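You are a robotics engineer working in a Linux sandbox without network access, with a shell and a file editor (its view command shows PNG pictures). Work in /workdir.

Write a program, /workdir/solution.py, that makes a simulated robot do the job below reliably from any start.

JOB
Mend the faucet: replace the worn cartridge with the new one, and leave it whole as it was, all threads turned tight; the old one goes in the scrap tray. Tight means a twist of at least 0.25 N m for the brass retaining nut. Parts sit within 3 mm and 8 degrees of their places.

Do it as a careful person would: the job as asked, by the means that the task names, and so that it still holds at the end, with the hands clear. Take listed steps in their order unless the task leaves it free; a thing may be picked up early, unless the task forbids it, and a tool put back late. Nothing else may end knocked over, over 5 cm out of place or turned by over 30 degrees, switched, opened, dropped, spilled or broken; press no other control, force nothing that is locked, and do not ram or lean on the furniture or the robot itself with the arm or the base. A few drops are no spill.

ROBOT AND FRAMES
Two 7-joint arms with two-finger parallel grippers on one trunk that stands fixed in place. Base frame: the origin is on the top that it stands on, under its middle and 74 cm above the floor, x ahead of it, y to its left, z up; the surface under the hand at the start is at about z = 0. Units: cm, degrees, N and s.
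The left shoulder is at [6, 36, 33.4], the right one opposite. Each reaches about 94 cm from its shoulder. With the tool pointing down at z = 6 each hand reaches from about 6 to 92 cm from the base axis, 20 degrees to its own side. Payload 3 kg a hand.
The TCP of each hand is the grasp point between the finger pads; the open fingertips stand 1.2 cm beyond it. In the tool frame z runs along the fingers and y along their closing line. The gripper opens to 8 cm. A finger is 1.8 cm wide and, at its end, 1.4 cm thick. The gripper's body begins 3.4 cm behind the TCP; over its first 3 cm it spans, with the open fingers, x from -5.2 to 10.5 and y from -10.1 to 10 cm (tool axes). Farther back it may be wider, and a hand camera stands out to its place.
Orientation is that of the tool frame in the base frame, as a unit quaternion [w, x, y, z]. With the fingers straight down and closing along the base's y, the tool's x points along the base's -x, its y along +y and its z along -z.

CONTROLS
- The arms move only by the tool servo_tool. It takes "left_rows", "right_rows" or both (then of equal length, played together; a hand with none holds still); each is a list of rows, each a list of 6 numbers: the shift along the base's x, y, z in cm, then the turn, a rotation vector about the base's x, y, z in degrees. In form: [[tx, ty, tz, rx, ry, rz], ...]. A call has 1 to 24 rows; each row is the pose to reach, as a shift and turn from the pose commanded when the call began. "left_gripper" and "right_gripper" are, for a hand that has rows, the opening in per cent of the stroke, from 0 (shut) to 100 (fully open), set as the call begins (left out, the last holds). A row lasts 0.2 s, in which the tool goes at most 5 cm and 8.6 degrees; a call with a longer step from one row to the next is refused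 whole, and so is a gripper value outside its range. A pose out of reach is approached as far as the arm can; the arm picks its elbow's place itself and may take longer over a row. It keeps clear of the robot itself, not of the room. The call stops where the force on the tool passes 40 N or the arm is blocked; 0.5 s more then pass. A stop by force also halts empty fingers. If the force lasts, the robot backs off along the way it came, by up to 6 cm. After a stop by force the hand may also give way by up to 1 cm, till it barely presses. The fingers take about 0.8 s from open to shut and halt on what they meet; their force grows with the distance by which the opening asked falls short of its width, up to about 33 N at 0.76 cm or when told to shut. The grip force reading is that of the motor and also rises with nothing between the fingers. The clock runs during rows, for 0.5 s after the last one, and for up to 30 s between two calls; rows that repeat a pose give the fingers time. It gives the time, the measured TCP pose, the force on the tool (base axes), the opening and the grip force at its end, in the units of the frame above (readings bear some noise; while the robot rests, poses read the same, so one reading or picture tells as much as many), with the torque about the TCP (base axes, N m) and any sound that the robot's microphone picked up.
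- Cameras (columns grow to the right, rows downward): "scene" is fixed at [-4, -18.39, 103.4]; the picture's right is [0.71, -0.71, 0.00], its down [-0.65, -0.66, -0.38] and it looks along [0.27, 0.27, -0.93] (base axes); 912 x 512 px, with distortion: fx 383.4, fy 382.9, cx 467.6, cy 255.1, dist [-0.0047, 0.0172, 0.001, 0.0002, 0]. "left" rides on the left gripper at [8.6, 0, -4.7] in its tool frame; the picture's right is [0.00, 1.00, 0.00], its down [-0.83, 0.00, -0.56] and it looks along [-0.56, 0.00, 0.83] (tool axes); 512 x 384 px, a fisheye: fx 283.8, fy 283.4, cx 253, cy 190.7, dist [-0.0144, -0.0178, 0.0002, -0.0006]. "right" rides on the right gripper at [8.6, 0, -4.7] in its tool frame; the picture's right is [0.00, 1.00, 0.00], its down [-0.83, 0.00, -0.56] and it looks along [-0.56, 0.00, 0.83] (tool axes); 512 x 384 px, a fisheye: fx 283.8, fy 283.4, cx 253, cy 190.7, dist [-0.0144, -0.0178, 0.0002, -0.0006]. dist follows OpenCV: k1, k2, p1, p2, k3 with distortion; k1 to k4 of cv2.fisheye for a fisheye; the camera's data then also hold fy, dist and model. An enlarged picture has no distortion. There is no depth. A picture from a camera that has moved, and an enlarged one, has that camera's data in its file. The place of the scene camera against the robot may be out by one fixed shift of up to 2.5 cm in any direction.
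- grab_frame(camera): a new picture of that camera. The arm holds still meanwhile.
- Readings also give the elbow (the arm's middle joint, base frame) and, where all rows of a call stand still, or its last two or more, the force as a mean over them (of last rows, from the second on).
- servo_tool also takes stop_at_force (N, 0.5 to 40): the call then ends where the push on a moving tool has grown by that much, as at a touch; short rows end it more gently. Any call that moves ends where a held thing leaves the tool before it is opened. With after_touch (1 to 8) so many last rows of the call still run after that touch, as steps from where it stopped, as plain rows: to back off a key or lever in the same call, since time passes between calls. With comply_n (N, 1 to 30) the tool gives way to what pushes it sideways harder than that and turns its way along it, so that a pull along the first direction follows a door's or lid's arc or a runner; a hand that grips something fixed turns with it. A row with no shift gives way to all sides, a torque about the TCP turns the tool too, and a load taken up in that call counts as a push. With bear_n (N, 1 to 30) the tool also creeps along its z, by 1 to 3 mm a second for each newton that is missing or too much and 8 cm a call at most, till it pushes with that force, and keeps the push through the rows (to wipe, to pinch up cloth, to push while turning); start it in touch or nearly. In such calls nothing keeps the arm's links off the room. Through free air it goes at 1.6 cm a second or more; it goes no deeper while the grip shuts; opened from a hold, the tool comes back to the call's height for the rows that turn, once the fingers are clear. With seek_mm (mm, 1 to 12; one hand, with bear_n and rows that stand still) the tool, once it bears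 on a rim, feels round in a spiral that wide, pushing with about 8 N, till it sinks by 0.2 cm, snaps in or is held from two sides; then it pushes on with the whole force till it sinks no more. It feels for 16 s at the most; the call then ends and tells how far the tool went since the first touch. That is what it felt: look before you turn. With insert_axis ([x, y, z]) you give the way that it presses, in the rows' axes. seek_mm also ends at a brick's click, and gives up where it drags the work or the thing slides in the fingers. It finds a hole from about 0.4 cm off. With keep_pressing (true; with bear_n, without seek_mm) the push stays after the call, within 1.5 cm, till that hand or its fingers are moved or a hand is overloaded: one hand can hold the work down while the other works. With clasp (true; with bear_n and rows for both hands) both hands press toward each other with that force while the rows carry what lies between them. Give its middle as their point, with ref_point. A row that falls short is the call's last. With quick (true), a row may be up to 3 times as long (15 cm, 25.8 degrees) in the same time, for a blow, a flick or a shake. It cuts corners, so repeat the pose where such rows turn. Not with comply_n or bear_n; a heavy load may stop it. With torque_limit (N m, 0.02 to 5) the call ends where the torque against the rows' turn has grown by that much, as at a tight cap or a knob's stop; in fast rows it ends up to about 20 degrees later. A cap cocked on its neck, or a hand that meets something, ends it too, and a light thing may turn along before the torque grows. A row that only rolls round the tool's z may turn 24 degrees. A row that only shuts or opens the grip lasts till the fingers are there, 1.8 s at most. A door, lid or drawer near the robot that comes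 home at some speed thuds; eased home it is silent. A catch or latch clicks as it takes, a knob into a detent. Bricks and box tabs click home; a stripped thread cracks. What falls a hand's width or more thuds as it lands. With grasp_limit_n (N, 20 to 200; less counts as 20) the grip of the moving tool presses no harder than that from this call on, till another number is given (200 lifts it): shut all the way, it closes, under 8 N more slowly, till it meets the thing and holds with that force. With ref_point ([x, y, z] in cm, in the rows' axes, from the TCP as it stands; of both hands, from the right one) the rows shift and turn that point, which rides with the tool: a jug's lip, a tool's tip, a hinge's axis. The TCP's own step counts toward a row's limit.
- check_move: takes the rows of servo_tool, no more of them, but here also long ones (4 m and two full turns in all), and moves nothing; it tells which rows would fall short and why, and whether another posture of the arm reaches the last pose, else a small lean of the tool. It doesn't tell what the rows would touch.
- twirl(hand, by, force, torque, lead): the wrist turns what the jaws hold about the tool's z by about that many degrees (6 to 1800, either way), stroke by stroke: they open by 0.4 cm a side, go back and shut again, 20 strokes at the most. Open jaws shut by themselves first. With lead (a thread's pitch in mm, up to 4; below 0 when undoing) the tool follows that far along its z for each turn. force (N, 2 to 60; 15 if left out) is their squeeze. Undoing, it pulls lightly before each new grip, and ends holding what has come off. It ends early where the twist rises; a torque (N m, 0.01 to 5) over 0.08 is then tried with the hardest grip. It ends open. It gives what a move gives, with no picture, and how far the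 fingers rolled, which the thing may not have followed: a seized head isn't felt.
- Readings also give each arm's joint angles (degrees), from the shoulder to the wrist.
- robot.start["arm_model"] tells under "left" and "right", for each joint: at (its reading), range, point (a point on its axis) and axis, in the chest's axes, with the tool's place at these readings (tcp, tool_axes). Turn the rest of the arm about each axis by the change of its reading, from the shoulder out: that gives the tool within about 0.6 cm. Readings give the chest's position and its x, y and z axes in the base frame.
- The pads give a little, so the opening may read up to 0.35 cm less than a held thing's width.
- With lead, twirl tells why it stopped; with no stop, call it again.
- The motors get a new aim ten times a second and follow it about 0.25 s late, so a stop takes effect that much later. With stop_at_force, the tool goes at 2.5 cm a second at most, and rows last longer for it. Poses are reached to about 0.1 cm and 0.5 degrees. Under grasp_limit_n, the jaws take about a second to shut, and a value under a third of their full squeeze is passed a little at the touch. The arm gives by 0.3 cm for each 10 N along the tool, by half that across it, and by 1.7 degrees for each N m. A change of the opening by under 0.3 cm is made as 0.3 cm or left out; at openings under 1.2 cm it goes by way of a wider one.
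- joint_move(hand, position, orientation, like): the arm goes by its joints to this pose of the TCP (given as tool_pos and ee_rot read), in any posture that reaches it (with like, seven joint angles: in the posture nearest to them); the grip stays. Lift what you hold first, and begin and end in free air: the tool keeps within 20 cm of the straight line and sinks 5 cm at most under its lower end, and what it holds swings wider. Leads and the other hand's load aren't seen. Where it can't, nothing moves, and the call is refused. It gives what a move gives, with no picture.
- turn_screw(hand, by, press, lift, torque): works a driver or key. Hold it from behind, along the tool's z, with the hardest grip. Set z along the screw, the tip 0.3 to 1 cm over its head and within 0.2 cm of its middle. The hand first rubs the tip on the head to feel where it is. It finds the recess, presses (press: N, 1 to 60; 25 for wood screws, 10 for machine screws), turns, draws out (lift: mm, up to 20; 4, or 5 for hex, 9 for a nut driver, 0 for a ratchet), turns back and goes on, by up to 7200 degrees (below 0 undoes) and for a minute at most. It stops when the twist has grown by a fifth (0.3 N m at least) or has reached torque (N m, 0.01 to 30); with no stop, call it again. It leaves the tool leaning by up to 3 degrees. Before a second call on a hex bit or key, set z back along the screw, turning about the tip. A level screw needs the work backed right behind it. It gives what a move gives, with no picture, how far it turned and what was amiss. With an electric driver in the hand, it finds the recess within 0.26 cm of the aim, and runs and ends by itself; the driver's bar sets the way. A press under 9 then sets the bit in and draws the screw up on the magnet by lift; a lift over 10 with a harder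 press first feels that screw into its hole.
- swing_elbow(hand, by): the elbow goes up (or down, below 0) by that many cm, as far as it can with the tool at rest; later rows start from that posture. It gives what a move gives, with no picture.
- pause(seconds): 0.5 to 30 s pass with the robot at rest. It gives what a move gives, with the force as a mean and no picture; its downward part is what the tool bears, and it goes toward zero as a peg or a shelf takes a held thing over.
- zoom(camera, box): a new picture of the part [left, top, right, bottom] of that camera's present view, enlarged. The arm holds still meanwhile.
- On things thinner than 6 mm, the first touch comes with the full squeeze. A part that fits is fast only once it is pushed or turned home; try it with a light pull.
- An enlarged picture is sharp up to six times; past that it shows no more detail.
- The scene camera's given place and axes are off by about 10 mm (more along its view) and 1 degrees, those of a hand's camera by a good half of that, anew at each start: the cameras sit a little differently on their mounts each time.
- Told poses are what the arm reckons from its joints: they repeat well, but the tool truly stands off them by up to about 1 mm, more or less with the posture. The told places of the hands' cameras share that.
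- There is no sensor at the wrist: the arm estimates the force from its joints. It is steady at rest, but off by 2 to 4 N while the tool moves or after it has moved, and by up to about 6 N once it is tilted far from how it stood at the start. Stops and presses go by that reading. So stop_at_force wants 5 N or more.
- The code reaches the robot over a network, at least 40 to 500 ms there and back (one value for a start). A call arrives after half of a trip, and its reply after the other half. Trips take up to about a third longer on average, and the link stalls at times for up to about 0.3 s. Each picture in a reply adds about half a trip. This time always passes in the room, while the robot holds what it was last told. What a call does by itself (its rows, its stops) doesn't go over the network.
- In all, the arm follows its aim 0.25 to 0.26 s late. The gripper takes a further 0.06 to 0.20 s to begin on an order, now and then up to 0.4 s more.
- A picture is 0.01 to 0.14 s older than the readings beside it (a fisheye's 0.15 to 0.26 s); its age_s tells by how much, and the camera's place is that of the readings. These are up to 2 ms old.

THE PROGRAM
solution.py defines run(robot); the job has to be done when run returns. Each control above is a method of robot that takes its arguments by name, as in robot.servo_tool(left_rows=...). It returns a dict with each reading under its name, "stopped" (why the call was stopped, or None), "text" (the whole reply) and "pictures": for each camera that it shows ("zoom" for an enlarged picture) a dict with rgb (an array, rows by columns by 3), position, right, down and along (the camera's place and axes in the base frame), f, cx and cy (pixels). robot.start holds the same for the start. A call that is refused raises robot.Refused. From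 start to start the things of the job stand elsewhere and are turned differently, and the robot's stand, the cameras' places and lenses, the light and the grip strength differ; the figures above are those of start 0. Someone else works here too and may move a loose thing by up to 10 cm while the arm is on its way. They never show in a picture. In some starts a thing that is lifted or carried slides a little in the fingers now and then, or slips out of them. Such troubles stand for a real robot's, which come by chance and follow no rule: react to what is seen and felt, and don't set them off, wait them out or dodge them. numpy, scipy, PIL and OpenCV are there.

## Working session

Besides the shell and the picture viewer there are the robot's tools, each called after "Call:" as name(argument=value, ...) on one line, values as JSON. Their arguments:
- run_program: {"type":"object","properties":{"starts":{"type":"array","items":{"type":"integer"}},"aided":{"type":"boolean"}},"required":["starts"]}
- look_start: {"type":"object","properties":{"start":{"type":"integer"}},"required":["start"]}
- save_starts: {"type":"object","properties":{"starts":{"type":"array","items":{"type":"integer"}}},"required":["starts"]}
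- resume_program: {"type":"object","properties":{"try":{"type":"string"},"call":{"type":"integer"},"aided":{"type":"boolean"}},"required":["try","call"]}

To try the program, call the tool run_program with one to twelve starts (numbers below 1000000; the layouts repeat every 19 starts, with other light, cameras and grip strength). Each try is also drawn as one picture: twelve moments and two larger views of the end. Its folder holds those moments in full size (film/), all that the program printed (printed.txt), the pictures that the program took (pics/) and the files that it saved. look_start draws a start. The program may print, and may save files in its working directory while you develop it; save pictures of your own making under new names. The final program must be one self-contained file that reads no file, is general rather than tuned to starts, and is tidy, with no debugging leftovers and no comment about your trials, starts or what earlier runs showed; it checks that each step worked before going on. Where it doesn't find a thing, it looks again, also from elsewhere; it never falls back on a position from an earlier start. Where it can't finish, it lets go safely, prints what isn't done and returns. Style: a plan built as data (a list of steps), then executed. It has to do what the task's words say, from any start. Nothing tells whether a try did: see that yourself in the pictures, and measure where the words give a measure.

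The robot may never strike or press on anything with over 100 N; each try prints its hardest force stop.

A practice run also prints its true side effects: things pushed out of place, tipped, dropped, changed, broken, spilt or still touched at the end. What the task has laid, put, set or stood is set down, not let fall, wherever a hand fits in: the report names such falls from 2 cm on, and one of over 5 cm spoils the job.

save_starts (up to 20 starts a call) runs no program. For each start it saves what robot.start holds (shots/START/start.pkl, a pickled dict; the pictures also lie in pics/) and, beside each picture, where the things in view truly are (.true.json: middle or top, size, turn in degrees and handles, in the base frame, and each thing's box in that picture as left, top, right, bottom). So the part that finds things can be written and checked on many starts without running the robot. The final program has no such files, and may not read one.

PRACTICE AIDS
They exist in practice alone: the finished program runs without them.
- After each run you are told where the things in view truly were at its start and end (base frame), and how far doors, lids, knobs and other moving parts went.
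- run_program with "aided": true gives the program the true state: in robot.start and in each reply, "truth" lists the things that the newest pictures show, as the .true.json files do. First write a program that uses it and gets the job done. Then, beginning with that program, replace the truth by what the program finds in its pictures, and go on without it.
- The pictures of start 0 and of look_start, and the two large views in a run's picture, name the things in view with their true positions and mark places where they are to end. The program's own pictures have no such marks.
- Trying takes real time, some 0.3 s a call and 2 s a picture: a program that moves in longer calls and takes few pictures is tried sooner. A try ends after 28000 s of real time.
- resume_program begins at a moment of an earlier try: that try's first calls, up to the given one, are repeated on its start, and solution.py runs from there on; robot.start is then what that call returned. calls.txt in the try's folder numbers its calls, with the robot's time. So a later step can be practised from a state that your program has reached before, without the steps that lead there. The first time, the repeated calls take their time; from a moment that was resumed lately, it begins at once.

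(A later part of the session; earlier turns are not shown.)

Call:
resume_program(try="045_start98", call=153)

```text
start 98: the program ran to its end; ended at 479 s after 132 calls; force stops 0; side effects: none; picture: runs/047_start98/film.png
truly, at the start (base frame, cm): cartridge middle [18.7, -14.3, 3.4], turned -109.0 degrees; faucet lever middle [19.2, 0.0, 14.8], turned -90.0 degrees; trim dome middle [22.5, 0.0, 11.9], turned -90.0 degrees; scrap tray top [22.5, 20.0, 0.4], turned -90.0 degrees; leaflet middle [50.2, 6.5, 13.3], turned -102.0 degrees
truly, at the end (base frame, cm): cartridge middle [18.7, -14.3, 3.4], turned -109.0 degrees; faucet lever middle [46.8, -27.8, 1.5], turned 178.0 degrees; trim dome middle [22.5, 0.0, 11.9], turned -90.0 degrees; worn cartridge middle [22.3, 0.0, 11.9], turned -90.0 degrees; scrap tray top [22.5, 20.0, 0.4], turned -90.0 degrees
right the lever: the hand met something on its way to the lever
The faucet is mended.
```

```bash
cd /workdir; cut -c1-220 runs/047_start98/log.txt; cat f0.txt f1.txt | cut -c1-250
```

```text
[156 319s] STEP 17 right the lever
[156 319s]  plan lever (0 calls): None
[158 325s]  plan lever (2 calls): left w0.85 pick [ 40.96 -29.53   1.7 ] y-177 l22 -> [ 32.43 -31.62   1.7 ] y-177 l22
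[163 335s]   j001 lever: [ 36.21 -31.52   1.91] y-177.0 l90.3 sup 0.67 
[166 342s]    servo_tool left p=[41.12, -29.59, 1.5] F=[1.7, 0.5, 0.5] Tz=-0.02 w=0.74   
[174 364s]   j002 lever: [ 26.83 -33.51   5.8 ] y-177.0 l89.5 sup 0.68 
[174 364s]   j003 lever: [ 26.42 -33.5    4.93] y-177.2 l90.2 sup 0.60 
[174 364s]   j004 lever: [ 26.46 -33.5    4.93] y-177.3 l90.5 sup 0.56 
[174 364s]   j005 lever: [ 26.39 -33.51   5.61] y-177.2 l90.3 sup 0.56 
[174 365s]   j006 lever: [ 26.2  -33.49   4.74] y-177.4 l90.4 sup 0.62 
[174 365s]   j007 lever: [ 26.4  -33.53   5.8 ] y-177.0 l90.1 sup 0.72 
[174 365s]   j008 lever: [ 26.36 -33.49   4.29] y-177.3 l90.0 sup 0.79 
[174 365s]   j009 lever: [ 26.41 -33.54   4.34] y-177.0 l90.0 sup 0.42 
[179 394s]   j010 lever: [29.06  1.13 37.96] y-143.1 l90.0 sup 0.74 
[179 394s]   j011 lever: [29.09  1.14 38.02] y-114.2 l89.9 sup 0.75 
[179 394s]   j012 lever: [29.09  1.14 38.03] y-108.2 l89.9 sup 0.75 
[179 394s]   j013 lever: [29.52  1.54 38.08] y41.9 l90.1 sup 0.62 
[179 394s]   j014 lever: [29.06  1.13 37.97] y-146.1 l90.0 sup 0.74 
[179 394s]   j015 lever: [29.34  1.36 37.95] y40.4 l90.0 sup 0.71 
[179 394s]   j016 lever: [28.98  1.08 37.57] y-139.8 l90.0 sup 0.63 
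[179 394s]   j017 lever: [29.08  1.15 38.02] y-142.2 l90.0 sup 0.69 
[183 416s]    servo_tool right p=[30.99, -1.1, 37.97] F=[1.3, -4.0, 1.2] Tz=-0.36 w=5.38 stopped in row 18 (right hand): the force on the tool changed by as much as was asked; the commanded pose now   
[183 416s] !! right the lever: the hand met something on its way to the lever
[192 448s]   j018 lever: [ 28.18 -33.25   5.9 ] y-135.7 l89.6 sup 0.58 
[192 448s]   j019 lever: [ 27.49 -34.05   7.14] y-135.1 l89.5 sup 0.76 
[192 448s]   j020 lever: [ 27.75 -33.81   6.86] y-135.0 l89.7 sup 0.76 
[192 448s]   j021 lever: [ 27.57 -33.97   7.18] y-135.1 l89.6 sup 0.78 
[192 448s]   j022 lever: [ 27.48 -34.06   7.13] y-135.1 l89.5 sup 0.77 
[192 448s]   j023 lever: [ 27.61 -33.92   6.97] y-135.1 l89.5 sup 0.76 
[192 448s]   j024 lever: [ 28.04 -33.38   5.69] y-135.8 l89.5 sup 0.64 
[192 448s]   j025 lever: [ 27.66 -33.9    6.81] y-135.0 l89.8 sup 0.30 
[194 463s]    servo_tool left p=[31.02, -28.38, 4.29] F=[0.9, -0.3, -1.1] Tz=-0.08 w=0.74 stopped in row 21 (left hand): the force on the tool changed by as much as was asked; the commanded pose now l  
[196 468s]   j026 lever: [ 28.29 -33.22   0.88] y-135.8 l89.7 sup 0.75 
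[196 468s]   j027 lever: [ 28.01 -33.5    1.14] y-135.7 l89.7 sup 0.75 
[196 468s]   j028 lever: [ 28.28 -33.24   1.35] y-135.6 l89.7 sup 0.75 
[196 468s]   j029 lever: [ 28.14 -33.38   1.24] y-135.7 l89.8 sup 0.78 
[196 468s]   j030 lever: [ 28.57 -32.86   0.31] y-136.3 l89.7 sup 0.67 
[196 468s]   j031 lever: [ 28.76 -32.7    0.05] y-136.1 l90.0 sup 0.66 
[196 468s]   j032 lever: [ 28.58 -32.85   0.31] y-136.3 l89.7 sup 0.68 
[196 468s]   j033 lever: [ 28.2  -33.34   1.28] y-135.6 l89.8 sup 0.56 
[203 484s]   j034 lever: [ 29.45 -31.4    0.02] y-130.4 l3.2 sup 0.46 
[203 486s]   j035 lever: [ 29.54 -30.91   1.98] y-133.6 l177.8 sup 0.48 
[203 488s]   j036 lever: [ 32.47 -28.97   2.01] y-135.0 l94.2 sup 0.57 
[203 490s]   j037 lever: [ 34.84 -26.79   2.11] y41.8 l97.7 sup 0.61 
[211 512s]   j038 lever: [ 34.28 -23.9    0.28] y50.0 l3.9 sup 0.35 
[211 513s]   j039 lever: [ 35.95 -24.06   1.97] y40.5 l177.0 sup 0.31 
[211 514s]   j040 lever: [ 33.13 -23.59   1.63] y43.5 l89.6 sup 0.41 
[211 516s]   j041 lever: [ 35.27 -26.24   1.95] y44.2 l93.0 sup 0.37 
[217 532s]   j042 lever: [ 29.67 -31.32  -0.15] y-118.6 l0.7 sup 0.46 
[217 534s]   j043 lever: [ 29.2  -31.     2.19] y-125.0 l169.1 sup 0.61 
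[217 535s]   j044 lever: [ 29.89 -31.64   1.83] y-136.1 l85.3 sup 0.71 
[217 537s]   j045 lever: [ 34.43 -26.8    1.99] y43.4 l98.0 sup 0.54 
[227 559s]   j046 lever: [ 29.64 -31.49   0.16] y-135.2 l8.8 sup 0.48 
[227 561s]   j047 lever: [ 29.39 -31.02   2.47] y-132.9 l175.4 sup 0.39 
[227 562s]   j048 lever: [ 30.08 -31.74   1.77] y-136.0 l90.0 sup 0.69 
[227 564s]   j049 lever: [ 29.01 -29.76   1.79] y-125.3 l88.4 sup 0.37 
[227 564s]   j050 lever: [ 30.08 -31.71   1.89] y-136.2 l90.0 sup 0.70 
[227 564s]  plan lever (0 calls): None
[227 565s]  plan lever (0 calls): None
[229 576s]  plan lever (2 calls): left w0.85 pick [ 32.47 -27.03   1.5 ] y-136 l7 -> [ 47.47 -26.99   1.51] y179 l7
[235 584s]   j051 lever: [ 30.14 -31.68   1.89] y-134.9 l90.1 sup 0.72 
[238 593s]    servo_tool left p=[32.41, -26.94, 1.46] F=[0.5, 0.2, 1.1] Tz=-0.07 w=0.74   
[246 620s]   j052 lever: [ 41.72 -28.54  23.46] y179.2 l90.3 sup 0.81 
[246 620s]   j053 lever: [ 41.53 -28.5   21.84] y179.0 l90.0 sup 0.77 
[246 620s]   j054 lever: [ 41.56 -28.5   21.85] y179.0 l90.0 sup 0.77 
[246 620s]   j055 lever: [ 41.62 -28.51  22.15] y179.0 l90.1 sup 0.69 
[246 620s]   j056 lever: [ 41.58 -28.51  22.46] y179.1 l90.0 sup 0.74 
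[246 621s]   j057 lever: [ 41.55 -28.5   21.85] y179.0 l90.0 sup 0.80 
[246 621s]   j058 lever: [ 41.52 -28.51  22.58] y179.0 l89.9 sup 0.81 
[246 621s]   j059 lever: [ 41.37 -28.51  23.2 ] y179.1 l90.1 sup 0.75 
[249 656s]    servo_tool left p=[48.63, -27.19, 1.46] F=[0.5, 0.6, 0.1] Tz=-0.03 w=0.74 stopped in row 19 (left hand): the force on the tool changed by as much as was asked; the commanded pose now l  
[251 661s]   j060 lever: [ 42.28 -28.55   1.07] y178.2 l90.1 sup 0.80 
[251 661s]   j061 lever: [ 42.56 -28.56  -0.24] y178.2 l90.1 sup 0.80 
[251 661s]   j062 lever: [ 42.32 -28.54  -0.35] y178.1 l90.1 sup 0.75 
[251 662s]   j063 lever: [ 42.59 -28.56  -0.23] y178.2 l90.0 sup 0.82 
[251 662s]   j064 lever: [ 42.35 -28.54  -0.33] y178.1 l90.1 sup 0.74 
[251 662s]   j065 lever: [ 42.53 -28.56   0.61] y178.2 l90.0 sup 0.83 
[251 662s]   j066 lever: [ 42.74 -28.57   0.2 ] y178.2 l89.7 sup 0.80 
[251 662s]   j067 lever: [ 42.32 -28.55   1.09] y178.2 l90.1 sup 0.78 
[259 684s]   j068 lever: [ 43.01 -27.78  -0.04] y178.6 l5.5 sup 0.59 
[259 685s]   j069 lever: [ 43.64 -28.07   2.04] y-174.7 l171.3 sup 0.48 
[259 687s]   j070 lever: [ 43.55 -28.71   1.9 ] y-179.5 l89.4 sup 0.72 
[259 689s]   j071 lever: [ 43.86 -26.55   2.11] y-170.5 l95.2 sup 0.60 
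[269 720s]   j072 lever: [ 43.44 -27.21   0.24] y178.2 l4.2 sup 0.33 
[269 721s]   j073 lever: [ 43.25 -26.76   2.06] y179.0 l174.6 sup 0.43 
[269 722s]   j074 lever: [ 43.46 -28.71   1.84] y179.7 l89.3 sup 0.71 
[269 724s]   j075 lever: [ 43.49 -24.3    2.14] y177.1 l92.1 sup 0.52 
[269 724s]   j076 lever: [ 43.45 -28.69   1.88] y179.5 l89.1 sup 0.71 
[274 739s]   j077 lever: [ 43.41 -27.91  -0.03] y-177.8 l20.5 sup 0.62 
[274 740s]   j078 lever: [ 43.27 -27.44   2.16] y-173.3 l170.2 sup 0.59 
[274 742s]   j079 lever: [ 43.36 -28.62   2.01] y-179.3 l94.5 sup 0.57 
[274 744s]   j080 lever: [ 49.43 -28.08   2.08] y-5.1 l106.1 sup 0.45 
[282 771s]   j081 lever: [ 43.52 -27.73   0.17] y-176.0 l4.4 sup 0.41 
[282 772s]   j082 lever: [ 43.39 -27.39   2.57] y179.2 l176.2 sup 0.45 
[282 773s]   j083 lever: [ 43.26 -28.74   1.72] y178.7 l89.5 sup 0.65 
[282 774s]   j084 lever: [ 43.66 -26.43   2.06] y-175.3 l91.9 sup 0.34 
[282 775s]   j085 lever: [ 43.39 -28.73   1.88] y178.8 l89.3 sup 0.64 
[282 775s] STEP 16 take the hands away
[285 789s] !! The faucet is mended.
[285 789s] end
FAIL 300 L15 77s 247 SLIDE dome -4 [0.3 0.  0.2]; DROP nut [14.8  9.3  1.2] lean 0; JAM worn cartridge 1.3 => !! put in the new cartridge: the new cartridge isn't where it was
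ok   301 L16 62s 274 DROP lever [25.9  6.7  1.1] lean 0; DROP ring [ 49.7 -19.7   0.5] lean 0; SLIDE worn cartridge 4 [0.5 0.  0.2] 
ok   302 L17 36s 233 SLIDE nut 20 [0.2 0.  0.2]; JAM nut 1.4; JAM ring 1.2 
ok   303 L18 34s 246 DROP dome [14.5  3.   1.6] lean 0; JAM nut 0.3; SLIDE nut -3 [-0.  0. -0.] 
ok   304 L0 38s 278 DROP lever [ 48.1 -12.3   1.9] lean 90; DROP dome [ 39.1 -36.1   1.6] lean 0; SLIDE ring -16 [ 0.1  0.  -0.2] 
FAIL 305 L1 363s 1080 SLIDE lever 6 [0.4 0.  0.1]; DROP lever [ 28.9 -36.9   1.1] lean 0; DROP nut [25.1  0.4  2.5] lean 90 => !! put on the nut: the nut isn't in its seat
ok   306 L2 55s 304 DROP lever [ 39.7 -35.3   1.1] lean 0; DROP dome [ 50.  -37.7   1.6] lean 180; MOVED new cartridge [12.5  1.5  1.3] 
ok   307 L3 34s 258 SLIDE dome 10 [ 0.1  0.  -0.2]; SLIDE worn cartridge 20 [ 0.1  0.  -0.1]; MOVED new cartridge [ 25.1 -21.8   1.3] 
ok   308 L4 37s 233 SLIDE ring -12 [-0.   0.   0.3]; SLIDE nut -4 [-0.4  0.   0.3] 
ok   309 L5 42s 257 MOVED ring [ 55.1 -16.3   0.5] 
ok   310 L6 44s 242 JAM dome 0.9 
FAIL 124 L10 512s 66 SLIDE nut -15 [0.3 0.  0.4] => !! take off the ring: the left arm finds no way back
```

View /workdir/runs/047_start98/film.png

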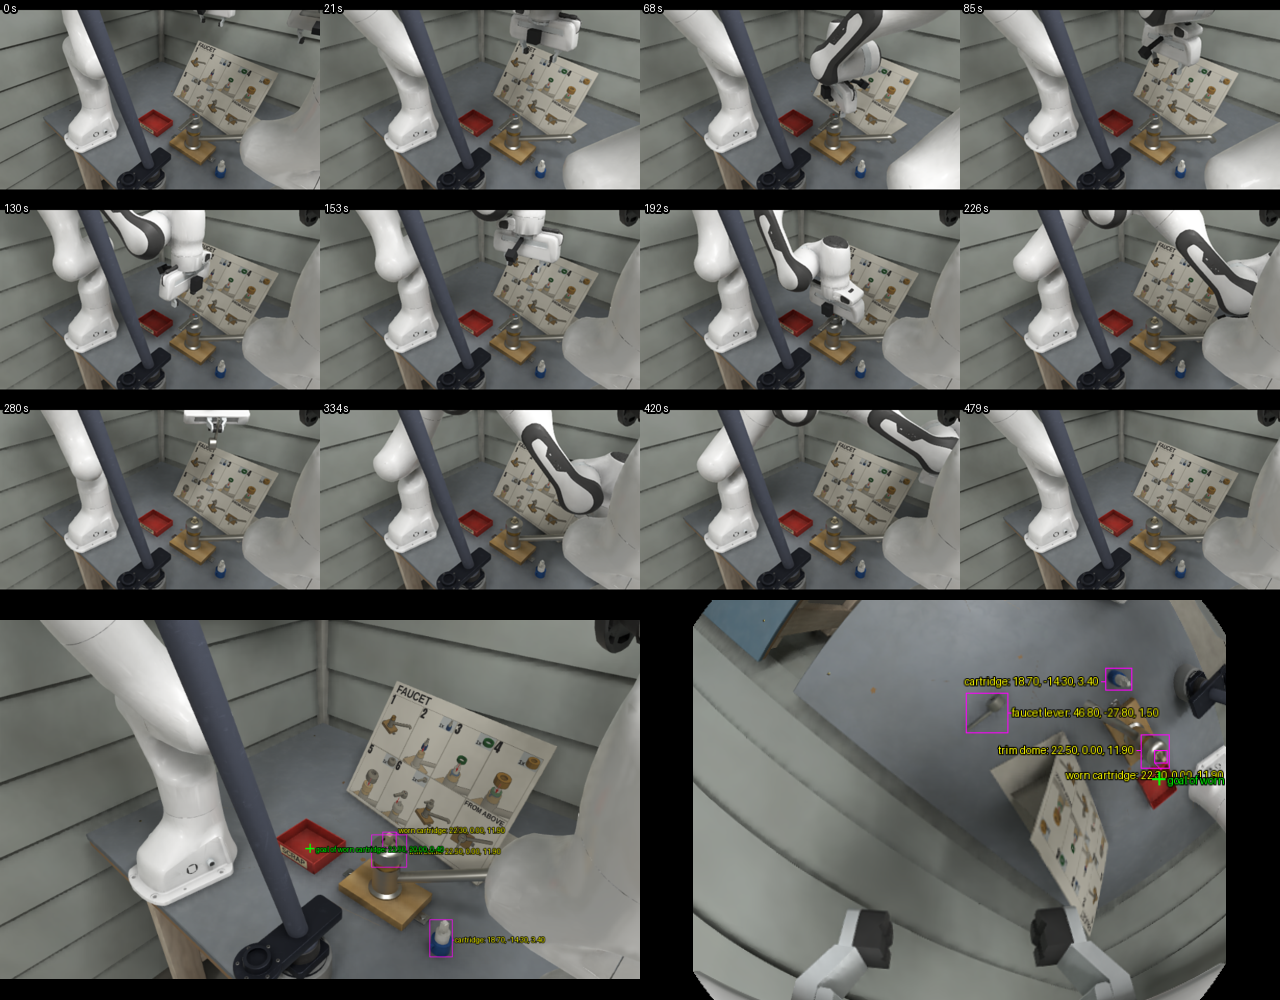

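```bash
cd /workdir; python3 - <<'E'
import cv2,numpy as np
ims=[cv2.imread(f'runs/047_start98/j{n:03d}.jpg')[:,:512] for n in (1,2,7,8,10,11,19,52)]
cv2.imwrite('v/a.png',cv2.resize(np.vstack([np.hstack(ims[:4]),np.hstack(ims[4:])]),None,fx=.85,fy=.85))
E
sed -n 1,40p runs/047_start98/trace.txt | cut -c1-200; ls runs/047_start98/pics | head -30
```

```text
159 t249 servo left [ 37.48 -27.94  13.46] y-120 l0 w2.39 J[62.2, 41.8, 2.0, 86.4, -1.6, 51.8, -55.5] E[18.4, 11.8, 51.5] F[0.9, -0.8, -0.6] T[0.14, 0.28, -0.08]
161 t252 joint left [ 40.95 -29.53   5.74] y-177 l22 w2.39 J[56.1, 63.8, 2.3, 57.9, 18.8, 69.7, -128.1] E[23.6, 9.31, 40.01] F[1.3, 1.5, -0.4] T[-0.3, 0.31, 0.08]
164 t255 servo left [ 41.12 -29.64   5.5 ] y-177 l23 w2.39 J[55.6, 66.4, 2.6, 53.4, 18.7, 73.0, -127.4] E[23.9, 9.21, 38.49] F[1.4, 2.0, -0.2] T[-0.34, 0.41, 0.06]
165 t257 servo left [ 41.11 -29.6    1.49] y-177 l23 w2.39 J[55.5, 71.6, 3.2, 49.9, 18.2, 71.4, -127.8] E[24.1, 8.91, 35.6] F[1.4, 1.1, 0.9] T[-0.08, 0.3, 0.09]
166 t259 servo left [ 41.12 -29.59   1.5 ] y-177 l24 w0.74 J[55.3, 71.5, 3.4, 50.0, 18.4, 71.4, -128.2] E[24.19, 8.9, 35.6] F[1.7, 0.5, 0.5] T[0.06, 0.34, -0.02]
167 t260 servo left [ 41.13 -29.59   2.28] y-177 l24 w0.74 J[55.2, 70.5, 3.5, 50.8, 18.3, 71.5, -128.0] E[24.21, 9.0, 36.22] F[3.0, 1.6, -4.0] T[-0.08, 0.5, -0.03]
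168 t262 servo left [ 41.09 -29.62   5.46] y-177 l24 w0.74 J[54.9, 66.3, 3.8, 53.8, 18.0, 72.6, -127.4] E[24.11, 9.32, 38.6] F[1.2, 1.7, -2.9] T[-0.16, 0.34, -0.06]
170 t263 joint left [ 41.05 -29.53   8.53] y-177 l24 w0.74 J[54.6, 62.5, 4.1, 56.1, 17.7, 73.9, -126.8] E[23.89, 9.71, 40.71] F[1.9, 1.9, -2.4] T[-0.13, 0.32, 0.05]
171 t265 joint left [ 32.49 -31.58   8.58] y-177 l22 w0.74 J[62.7, 55.0, 1.9, 70.0, 20.8, 65.3, -123.4] E[19.8, 8.68, 44.78] F[2.7, 2.3, -1.6] T[-0.17, 0.35, 0.04]
172 t266 joint left [ 32.5  -31.61   5.73] y-177 l22 w0.74 J[62.5, 58.2, 2.4, 68.6, 20.4, 63.7, -123.8] E[20.1, 8.19, 43.09] F[1.0, 1.2, -2.3] T[-0.09, 0.22, 0.08]
176 t270 joint left [ 32.4  -31.58  20.63] y-177 l22 w0.74 J[64.8, 45.6, -1.8, 68.5, 22.1, 76.3, -120.8] E[18.3, 10.49, 49.6] F[1.6, 1.4, -3.0] T[-0.05, 0.3, -0.01]
177 t276 joint left [30.99  0.37 44.24] y40 l65 w0.74 J[30.1, -14.7, -0.1, 129.8, 58.4, 95.9, 59.2] E[6.0, 35.99, 66.1] F[1.5, 1.9, -0.7] T[0.04, 0.3, 0.31]
180 t280 servo right [ 44.96 -38.03  54.99] y45 l0 w5.41 J[-2.0, -28.1, -0.8, 114.6, -0.2, 93.5, -47.7] E[-1.61, -35.8, 65.2] F[0.7, 0.7, 0.4] T[-0.15, 0.13, -0.1]
182 t284 joint right [35.72 -6.83 38.02] y130 l90 w5.41 J[13.2, -3.3, 0.7, 137.7, 71.1, 108.4, -137.2] E[12.2, -34.39, 65.41] F[0.6, -3.6, 3.0] T[-0.19, -0.47, -0.37]
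183 t288 servo right [30.99 -1.1  37.97] y129 l90 w5.38 J[18.1, -8.0, 6.0, 143.3, 79.6, 101.3, -136.2] E[9.32, -34.01, 65.8] F[1.3, -4.0, 1.2] T[-0.04, -0.4, -0.36]
184 t289 servo right [31.   -1.09 38.03] y129 l90 w5.38 J[18.1, -8.1, 6.0, 143.3, 79.6, 101.3, -136.1] E[9.19, -34.0, 65.8] F[1.5, -4.1, 0.1] T[-0.07, -0.37, -0.35]
185 t291 servo right [35.61 -6.81 38.08] y129 l90 w5.41 J[13.2, -3.9, 0.7, 138.3, 71.6, 108.0, -137.0] E[11.91, -34.49, 65.5] F[0.2, -0.5, 0.9] T[-0.08, -0.22, -0.21]
187 t294 joint right [ 44.98 -38.03  54.99] y45 l0 w5.41 J[-2.7, -28.1, -0.2, 114.6, -0.1, 93.5, -47.9] E[-1.6, -35.71, 65.19] F[0.0, 1.2, -0.7] T[-0.22, 0.08, -0.05]
189 t299 joint left [ 30.73 -28.47  16.52] y-135 l0 w0.74 J[67.5, 35.2, 1.8, 93.0, -1.2, 51.7, -65.2] E[15.29, 12.78, 54.49] F[0.7, -0.1, -2.6] T[0.01, 0.16, -0.09]
190 t300 joint left [ 30.78 -28.47   9.5 ] y-135 l0 w0.74 J[68.3, 41.8, 0.8, 93.1, -0.6, 45.0, -65.5] E[16.0, 10.7, 51.49] F[1.6, 0.5, -1.1] T[-0.07, 0.22, -0.04]
193 t305 servo left [ 31.03 -28.28   6.12] y-136 l8 w0.74 J[72.8, 47.0, -3.3, 88.7, -6.8, 48.0, -60.4] E[14.89, 8.69, 48.9] F[0.1, -0.5, -0.4] T[0.0, 0.03, 0.01]
194 t310 servo left [ 31.02 -28.38   4.29] y-136 l8 w0.74 J[72.5, 49.2, -2.9, 87.9, -7.1, 46.6, -60.2] E[15.21, 8.17, 47.8] F[0.9, -0.3, -1.1] T[0.02, 0.24, -0.08]
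197 t314 servo left [ 30.95 -28.31   4.27] y-136 l9 w2.32 J[72.9, 49.2, -3.2, 87.9, -7.4, 46.9, -59.7] E[15.1, 8.1, 47.8] F[1.2, -1.4, -1.6] T[0.14, 0.23, -0.07]
198 t316 servo left [ 30.78 -28.53   9.48] y-136 l9 w2.32 J[72.7, 43.8, -2.6, 88.8, -7.7, 51.3, -59.9] E[14.6, 9.58, 50.5] F[0.4, -0.5, -2.3] T[0.13, 0.15, -0.11]
200 t318 joint left [ 30.72 -28.47  12.48] y-136 l8 w2.32 J[72.2, 40.6, -2.0, 89.6, -7.5, 53.5, -60.4] E[14.5, 10.51, 52.0] F[0.4, -0.2, -1.6] T[-0.02, 0.11, 0.02]
201 t319 joint left [ 29.95 -28.32  26.3 ] y-120 l0 w2.32 J[69.7, 27.6, -0.1, 90.2, -0.2, 62.0, -50.2] E[13.61, 15.39, 57.61] F[1.2, -0.6, -2.3] T[-0.07, 0.34, -0.13]
205 t329 joint left [ 31.94 -29.87  16.82] y-120 l0 w2.32 J[68.1, 38.0, 0.6, 87.6, -0.7, 54.3, -51.1] E[15.59, 11.92, 53.19] F[-0.1, 0.9, -0.7] T[-0.17, 0.23, -0.01]
209 t334 joint left [ 31.64 -24.49  13.58] y-30 l0 w2.32 J[66.3, 32.5, 0.8, 102.4, -0.5, 45.1, 37.3] E[15.49, 14.01, 55.58] F[1.0, -0.4, -0.5] T[0.05, 0.22, -0.02]
213 t343 joint left [ 31.61 -24.44  32.59] y-30 l0 w2.32 J[65.2, 19.3, 2.2, 93.3, -0.7, 67.4, 37.3] E[13.39, 19.31, 60.49] F[0.6, -0.7, -3.3] T[0.05, 0.26, -0.05]
214 t345 joint left [ 23.19 -30.09  32.6 ] y-30 l0 w2.32 J[74.2, 24.5, 1.4, 85.5, -0.5, 70.0, 45.6] E[11.4, 16.1, 58.71] F[0.7, 0.5, -1.5] T[-0.1, 0.3, 0.16]
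215 t347 joint left [ 23.14 -30.15  26.3 ] y-30 l0 w2.32 J[73.9, 27.2, 1.9, 90.8, -0.9, 62.1, 45.8] E[11.8, 15.02, 57.71] F[0.7, 0.4, -0.2] T[-0.05, 0.22, -0.01]
219 t356 joint left [ 23.2  -30.07  27.82] y-30 l0 w2.32 J[73.8, 26.3, 2.0, 89.9, -0.9, 63.9, 45.8] E[11.71, 15.4, 58.1] F[-0.4, -0.2, -0.9] T[0.0, 0.11, -0.03]
220 t357 joint left [ 32.95 -33.08  27.83] y-30 l0 w2.32 J[68.0, 39.2, 0.9, 69.0, -0.5, 72.0, 38.7] E[15.7, 11.51, 52.7] F[-0.4, -0.2, -2.6] T[0.08, 0.02, 0.03]
221 t358 joint left [ 33.   -33.11  16.86] y-30 l0 w2.32 J[67.7, 44.9, 1.3, 75.6, -1.0, 59.6, 39.0] E[16.5, 9.9, 50.01] F[-0.2, 1.2, 0.7] T[-0.03, 0.14, 0.08]
225 t363 joint left [ 30.55 -28.36  13.65] y-120 l0 w2.32 J[67.7, 37.4, 1.7, 93.9, -1.3, 48.6, -50.1] E[15.58, 12.1, 53.5] F[1.9, -1.5, -0.4] T[0.02, 0.32, 0.02]
230 t374 servo left [ 30.55 -28.35  13.64] y-120 l0 w2.32 J[67.7, 37.4, 1.6, 93.9, -1.3, 48.6, -50.1] E[15.58, 12.1, 53.5] F[1.9, -1.4, -0.4] T[0.02, 0.33, 0.02]
232 t376 joint left [ 32.47 -27.04  10.52] y-136 l7 w2.32 J[67.6, 41.0, 1.1, 92.3, -9.6, 49.8, -61.6] E[16.1, 10.99, 51.91] F[-0.8, -1.8, 1.0] T[0.07, 0.07, -0.02]
233 t377 joint left [ 32.48 -27.08   7.57] y-136 l7 w2.32 J[67.5, 44.1, 1.1, 91.6, -10.1, 47.4, -60.9] E[16.5, 10.19, 50.39] F[1.1, -0.9, 0.3] T[0.02, 0.35, 0.01]
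236 t380 servo left [ 32.47 -26.94   7.44] y-135 l6 w2.32 J[67.1, 43.9, 1.4, 92.3, -9.3, 46.6, -60.3] E[16.68, 10.3, 50.5] F[0.7, -2.2, 0.2] T[0.27, 0.34, 0.02]
237 t383 servo left [ 32.41 -26.94   1.45] y-135 l6 w2.32 J[67.0, 50.8, 1.4, 89.8, -10.2, 42.2, -59.4] E[17.39, 8.62, 47.01] F[0.6, 0.0, 0.8] T[-0.09, 0.33, -0.07]
179_zoom.json
179_zoom.png
180_left.json
180_left.png
181_right.json
181_right.png
190_zoom.json
190_zoom.png
202_zoom.json
202_zoom.png
207_zoom.json
207_zoom.png
222_zoom.json
222_zoom.png
226_zoom.json
226_zoom.png
234_zoom.json
234_zoom.png
238_zoom.json
238_zoom.png
243_zoom.json
243_zoom.png
249_zoom.json
249_zoom.png
256_zoom.json
256_zoom.png
260_zoom.json
260_zoom.png
269_zoom.json
269_zoom.png
```

View /workdir/v/a.png

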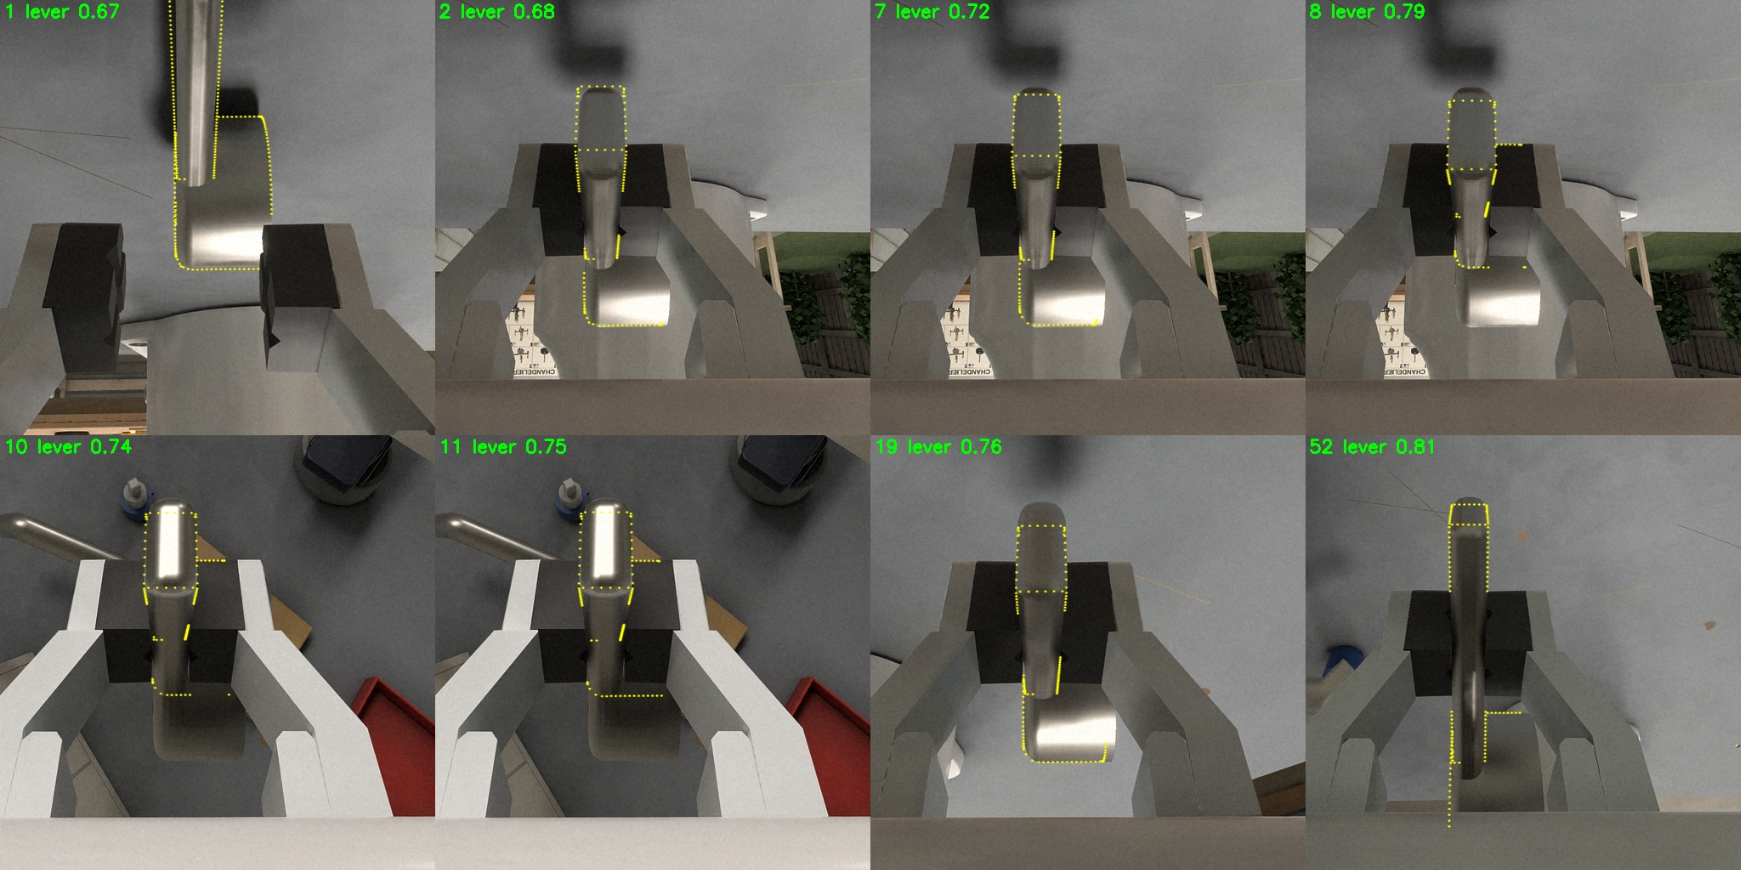

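```bash
cd /workdir; cat fz/124.txt | cut -c1-200; cat fz/300.txt | cut -c1-200 | tail -22; cat f0.txt f1.txt | tail -n +12 | cut -c1-220
```

```text
plan lever 2s L w3.8 (22,0)y180>(30,-38)y180
plan dome 2s L w6.0 (22,0)y150>(40,30)y-165
plan nut 3s L w5.15 (22,0)y165>(12,-18)y-150
SLIDE nut -15 [0.3 0.  0.4]
!! take off the ring: the left arm finds no way back
!! take off the ring: the left arm finds no way back
!! take off the ring: the left arm finds no way back
!! take off the ring: the left arm finds no way back
!! take off the ring: the left arm finds no way back
!! take off the ring: the left arm finds no way back
!! take off the ring: the left arm finds no way back
!! take off the ring: the left arm finds no way back
plan nut 1s R w5.15 (22,10)y45>(48,-25)y45
DROP nut [14.8  9.3  1.2] lean 0
!! unscrew the nut: the nut slipped
plan ring 1s R w3.6 (22,10)y60>(48,-25)y60
plan worn cartridge 11s R w1.0 (22,10)y180/15>(23,30)y180/15
JAM worn cartridge 1.3
plan new cartridge 3s L w1.0 (26,-7)y-149/22>(22,10)y-90/22
!! put in the new cartridge: the new cartridge isn't where it was
plan new cartridge 3s L w1.0 (26,-7)y-149/22>(22,10)y-90/22
!! put in the new cartridge: the new cartridge isn't where it was
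plan new cartridge 6s L w1.0 (26,-7)y-150/22>(22,10)y-90/22
!! put in the new cartridge: the new cartridge isn't where it was
plan new cartridge 8s L w1.0 (26,-7)y-149/22>(22,10)y-90/22
!! put in the new cartridge: the new cartridge isn't where it was
plan new cartridge 9s L w1.0 (26,-7)y-149/22>(22,10)y-90/22
!! put in the new cartridge: the new cartridge isn't where it was
plan new cartridge 8s L w1.0 (26,-7)y-150/22>(22,10)y-90/22
!! put in the new cartridge: the new cartridge isn't where it was
plan new cartridge 8s L w1.0 (26,-8)y-149/22>(22,10)y-90/22
!! put in the new cartridge: the new cartridge isn't where it was
plan new cartridge 9s L w1.0 (26,-7)y-149/22>(22,10)y-90/22
!! put in the new cartridge: the new cartridge isn't where it was
FAIL 124 L10 512s 66 SLIDE nut -15 [0.3 0.  0.4] => !! take off the ring: the left arm finds no way back
```

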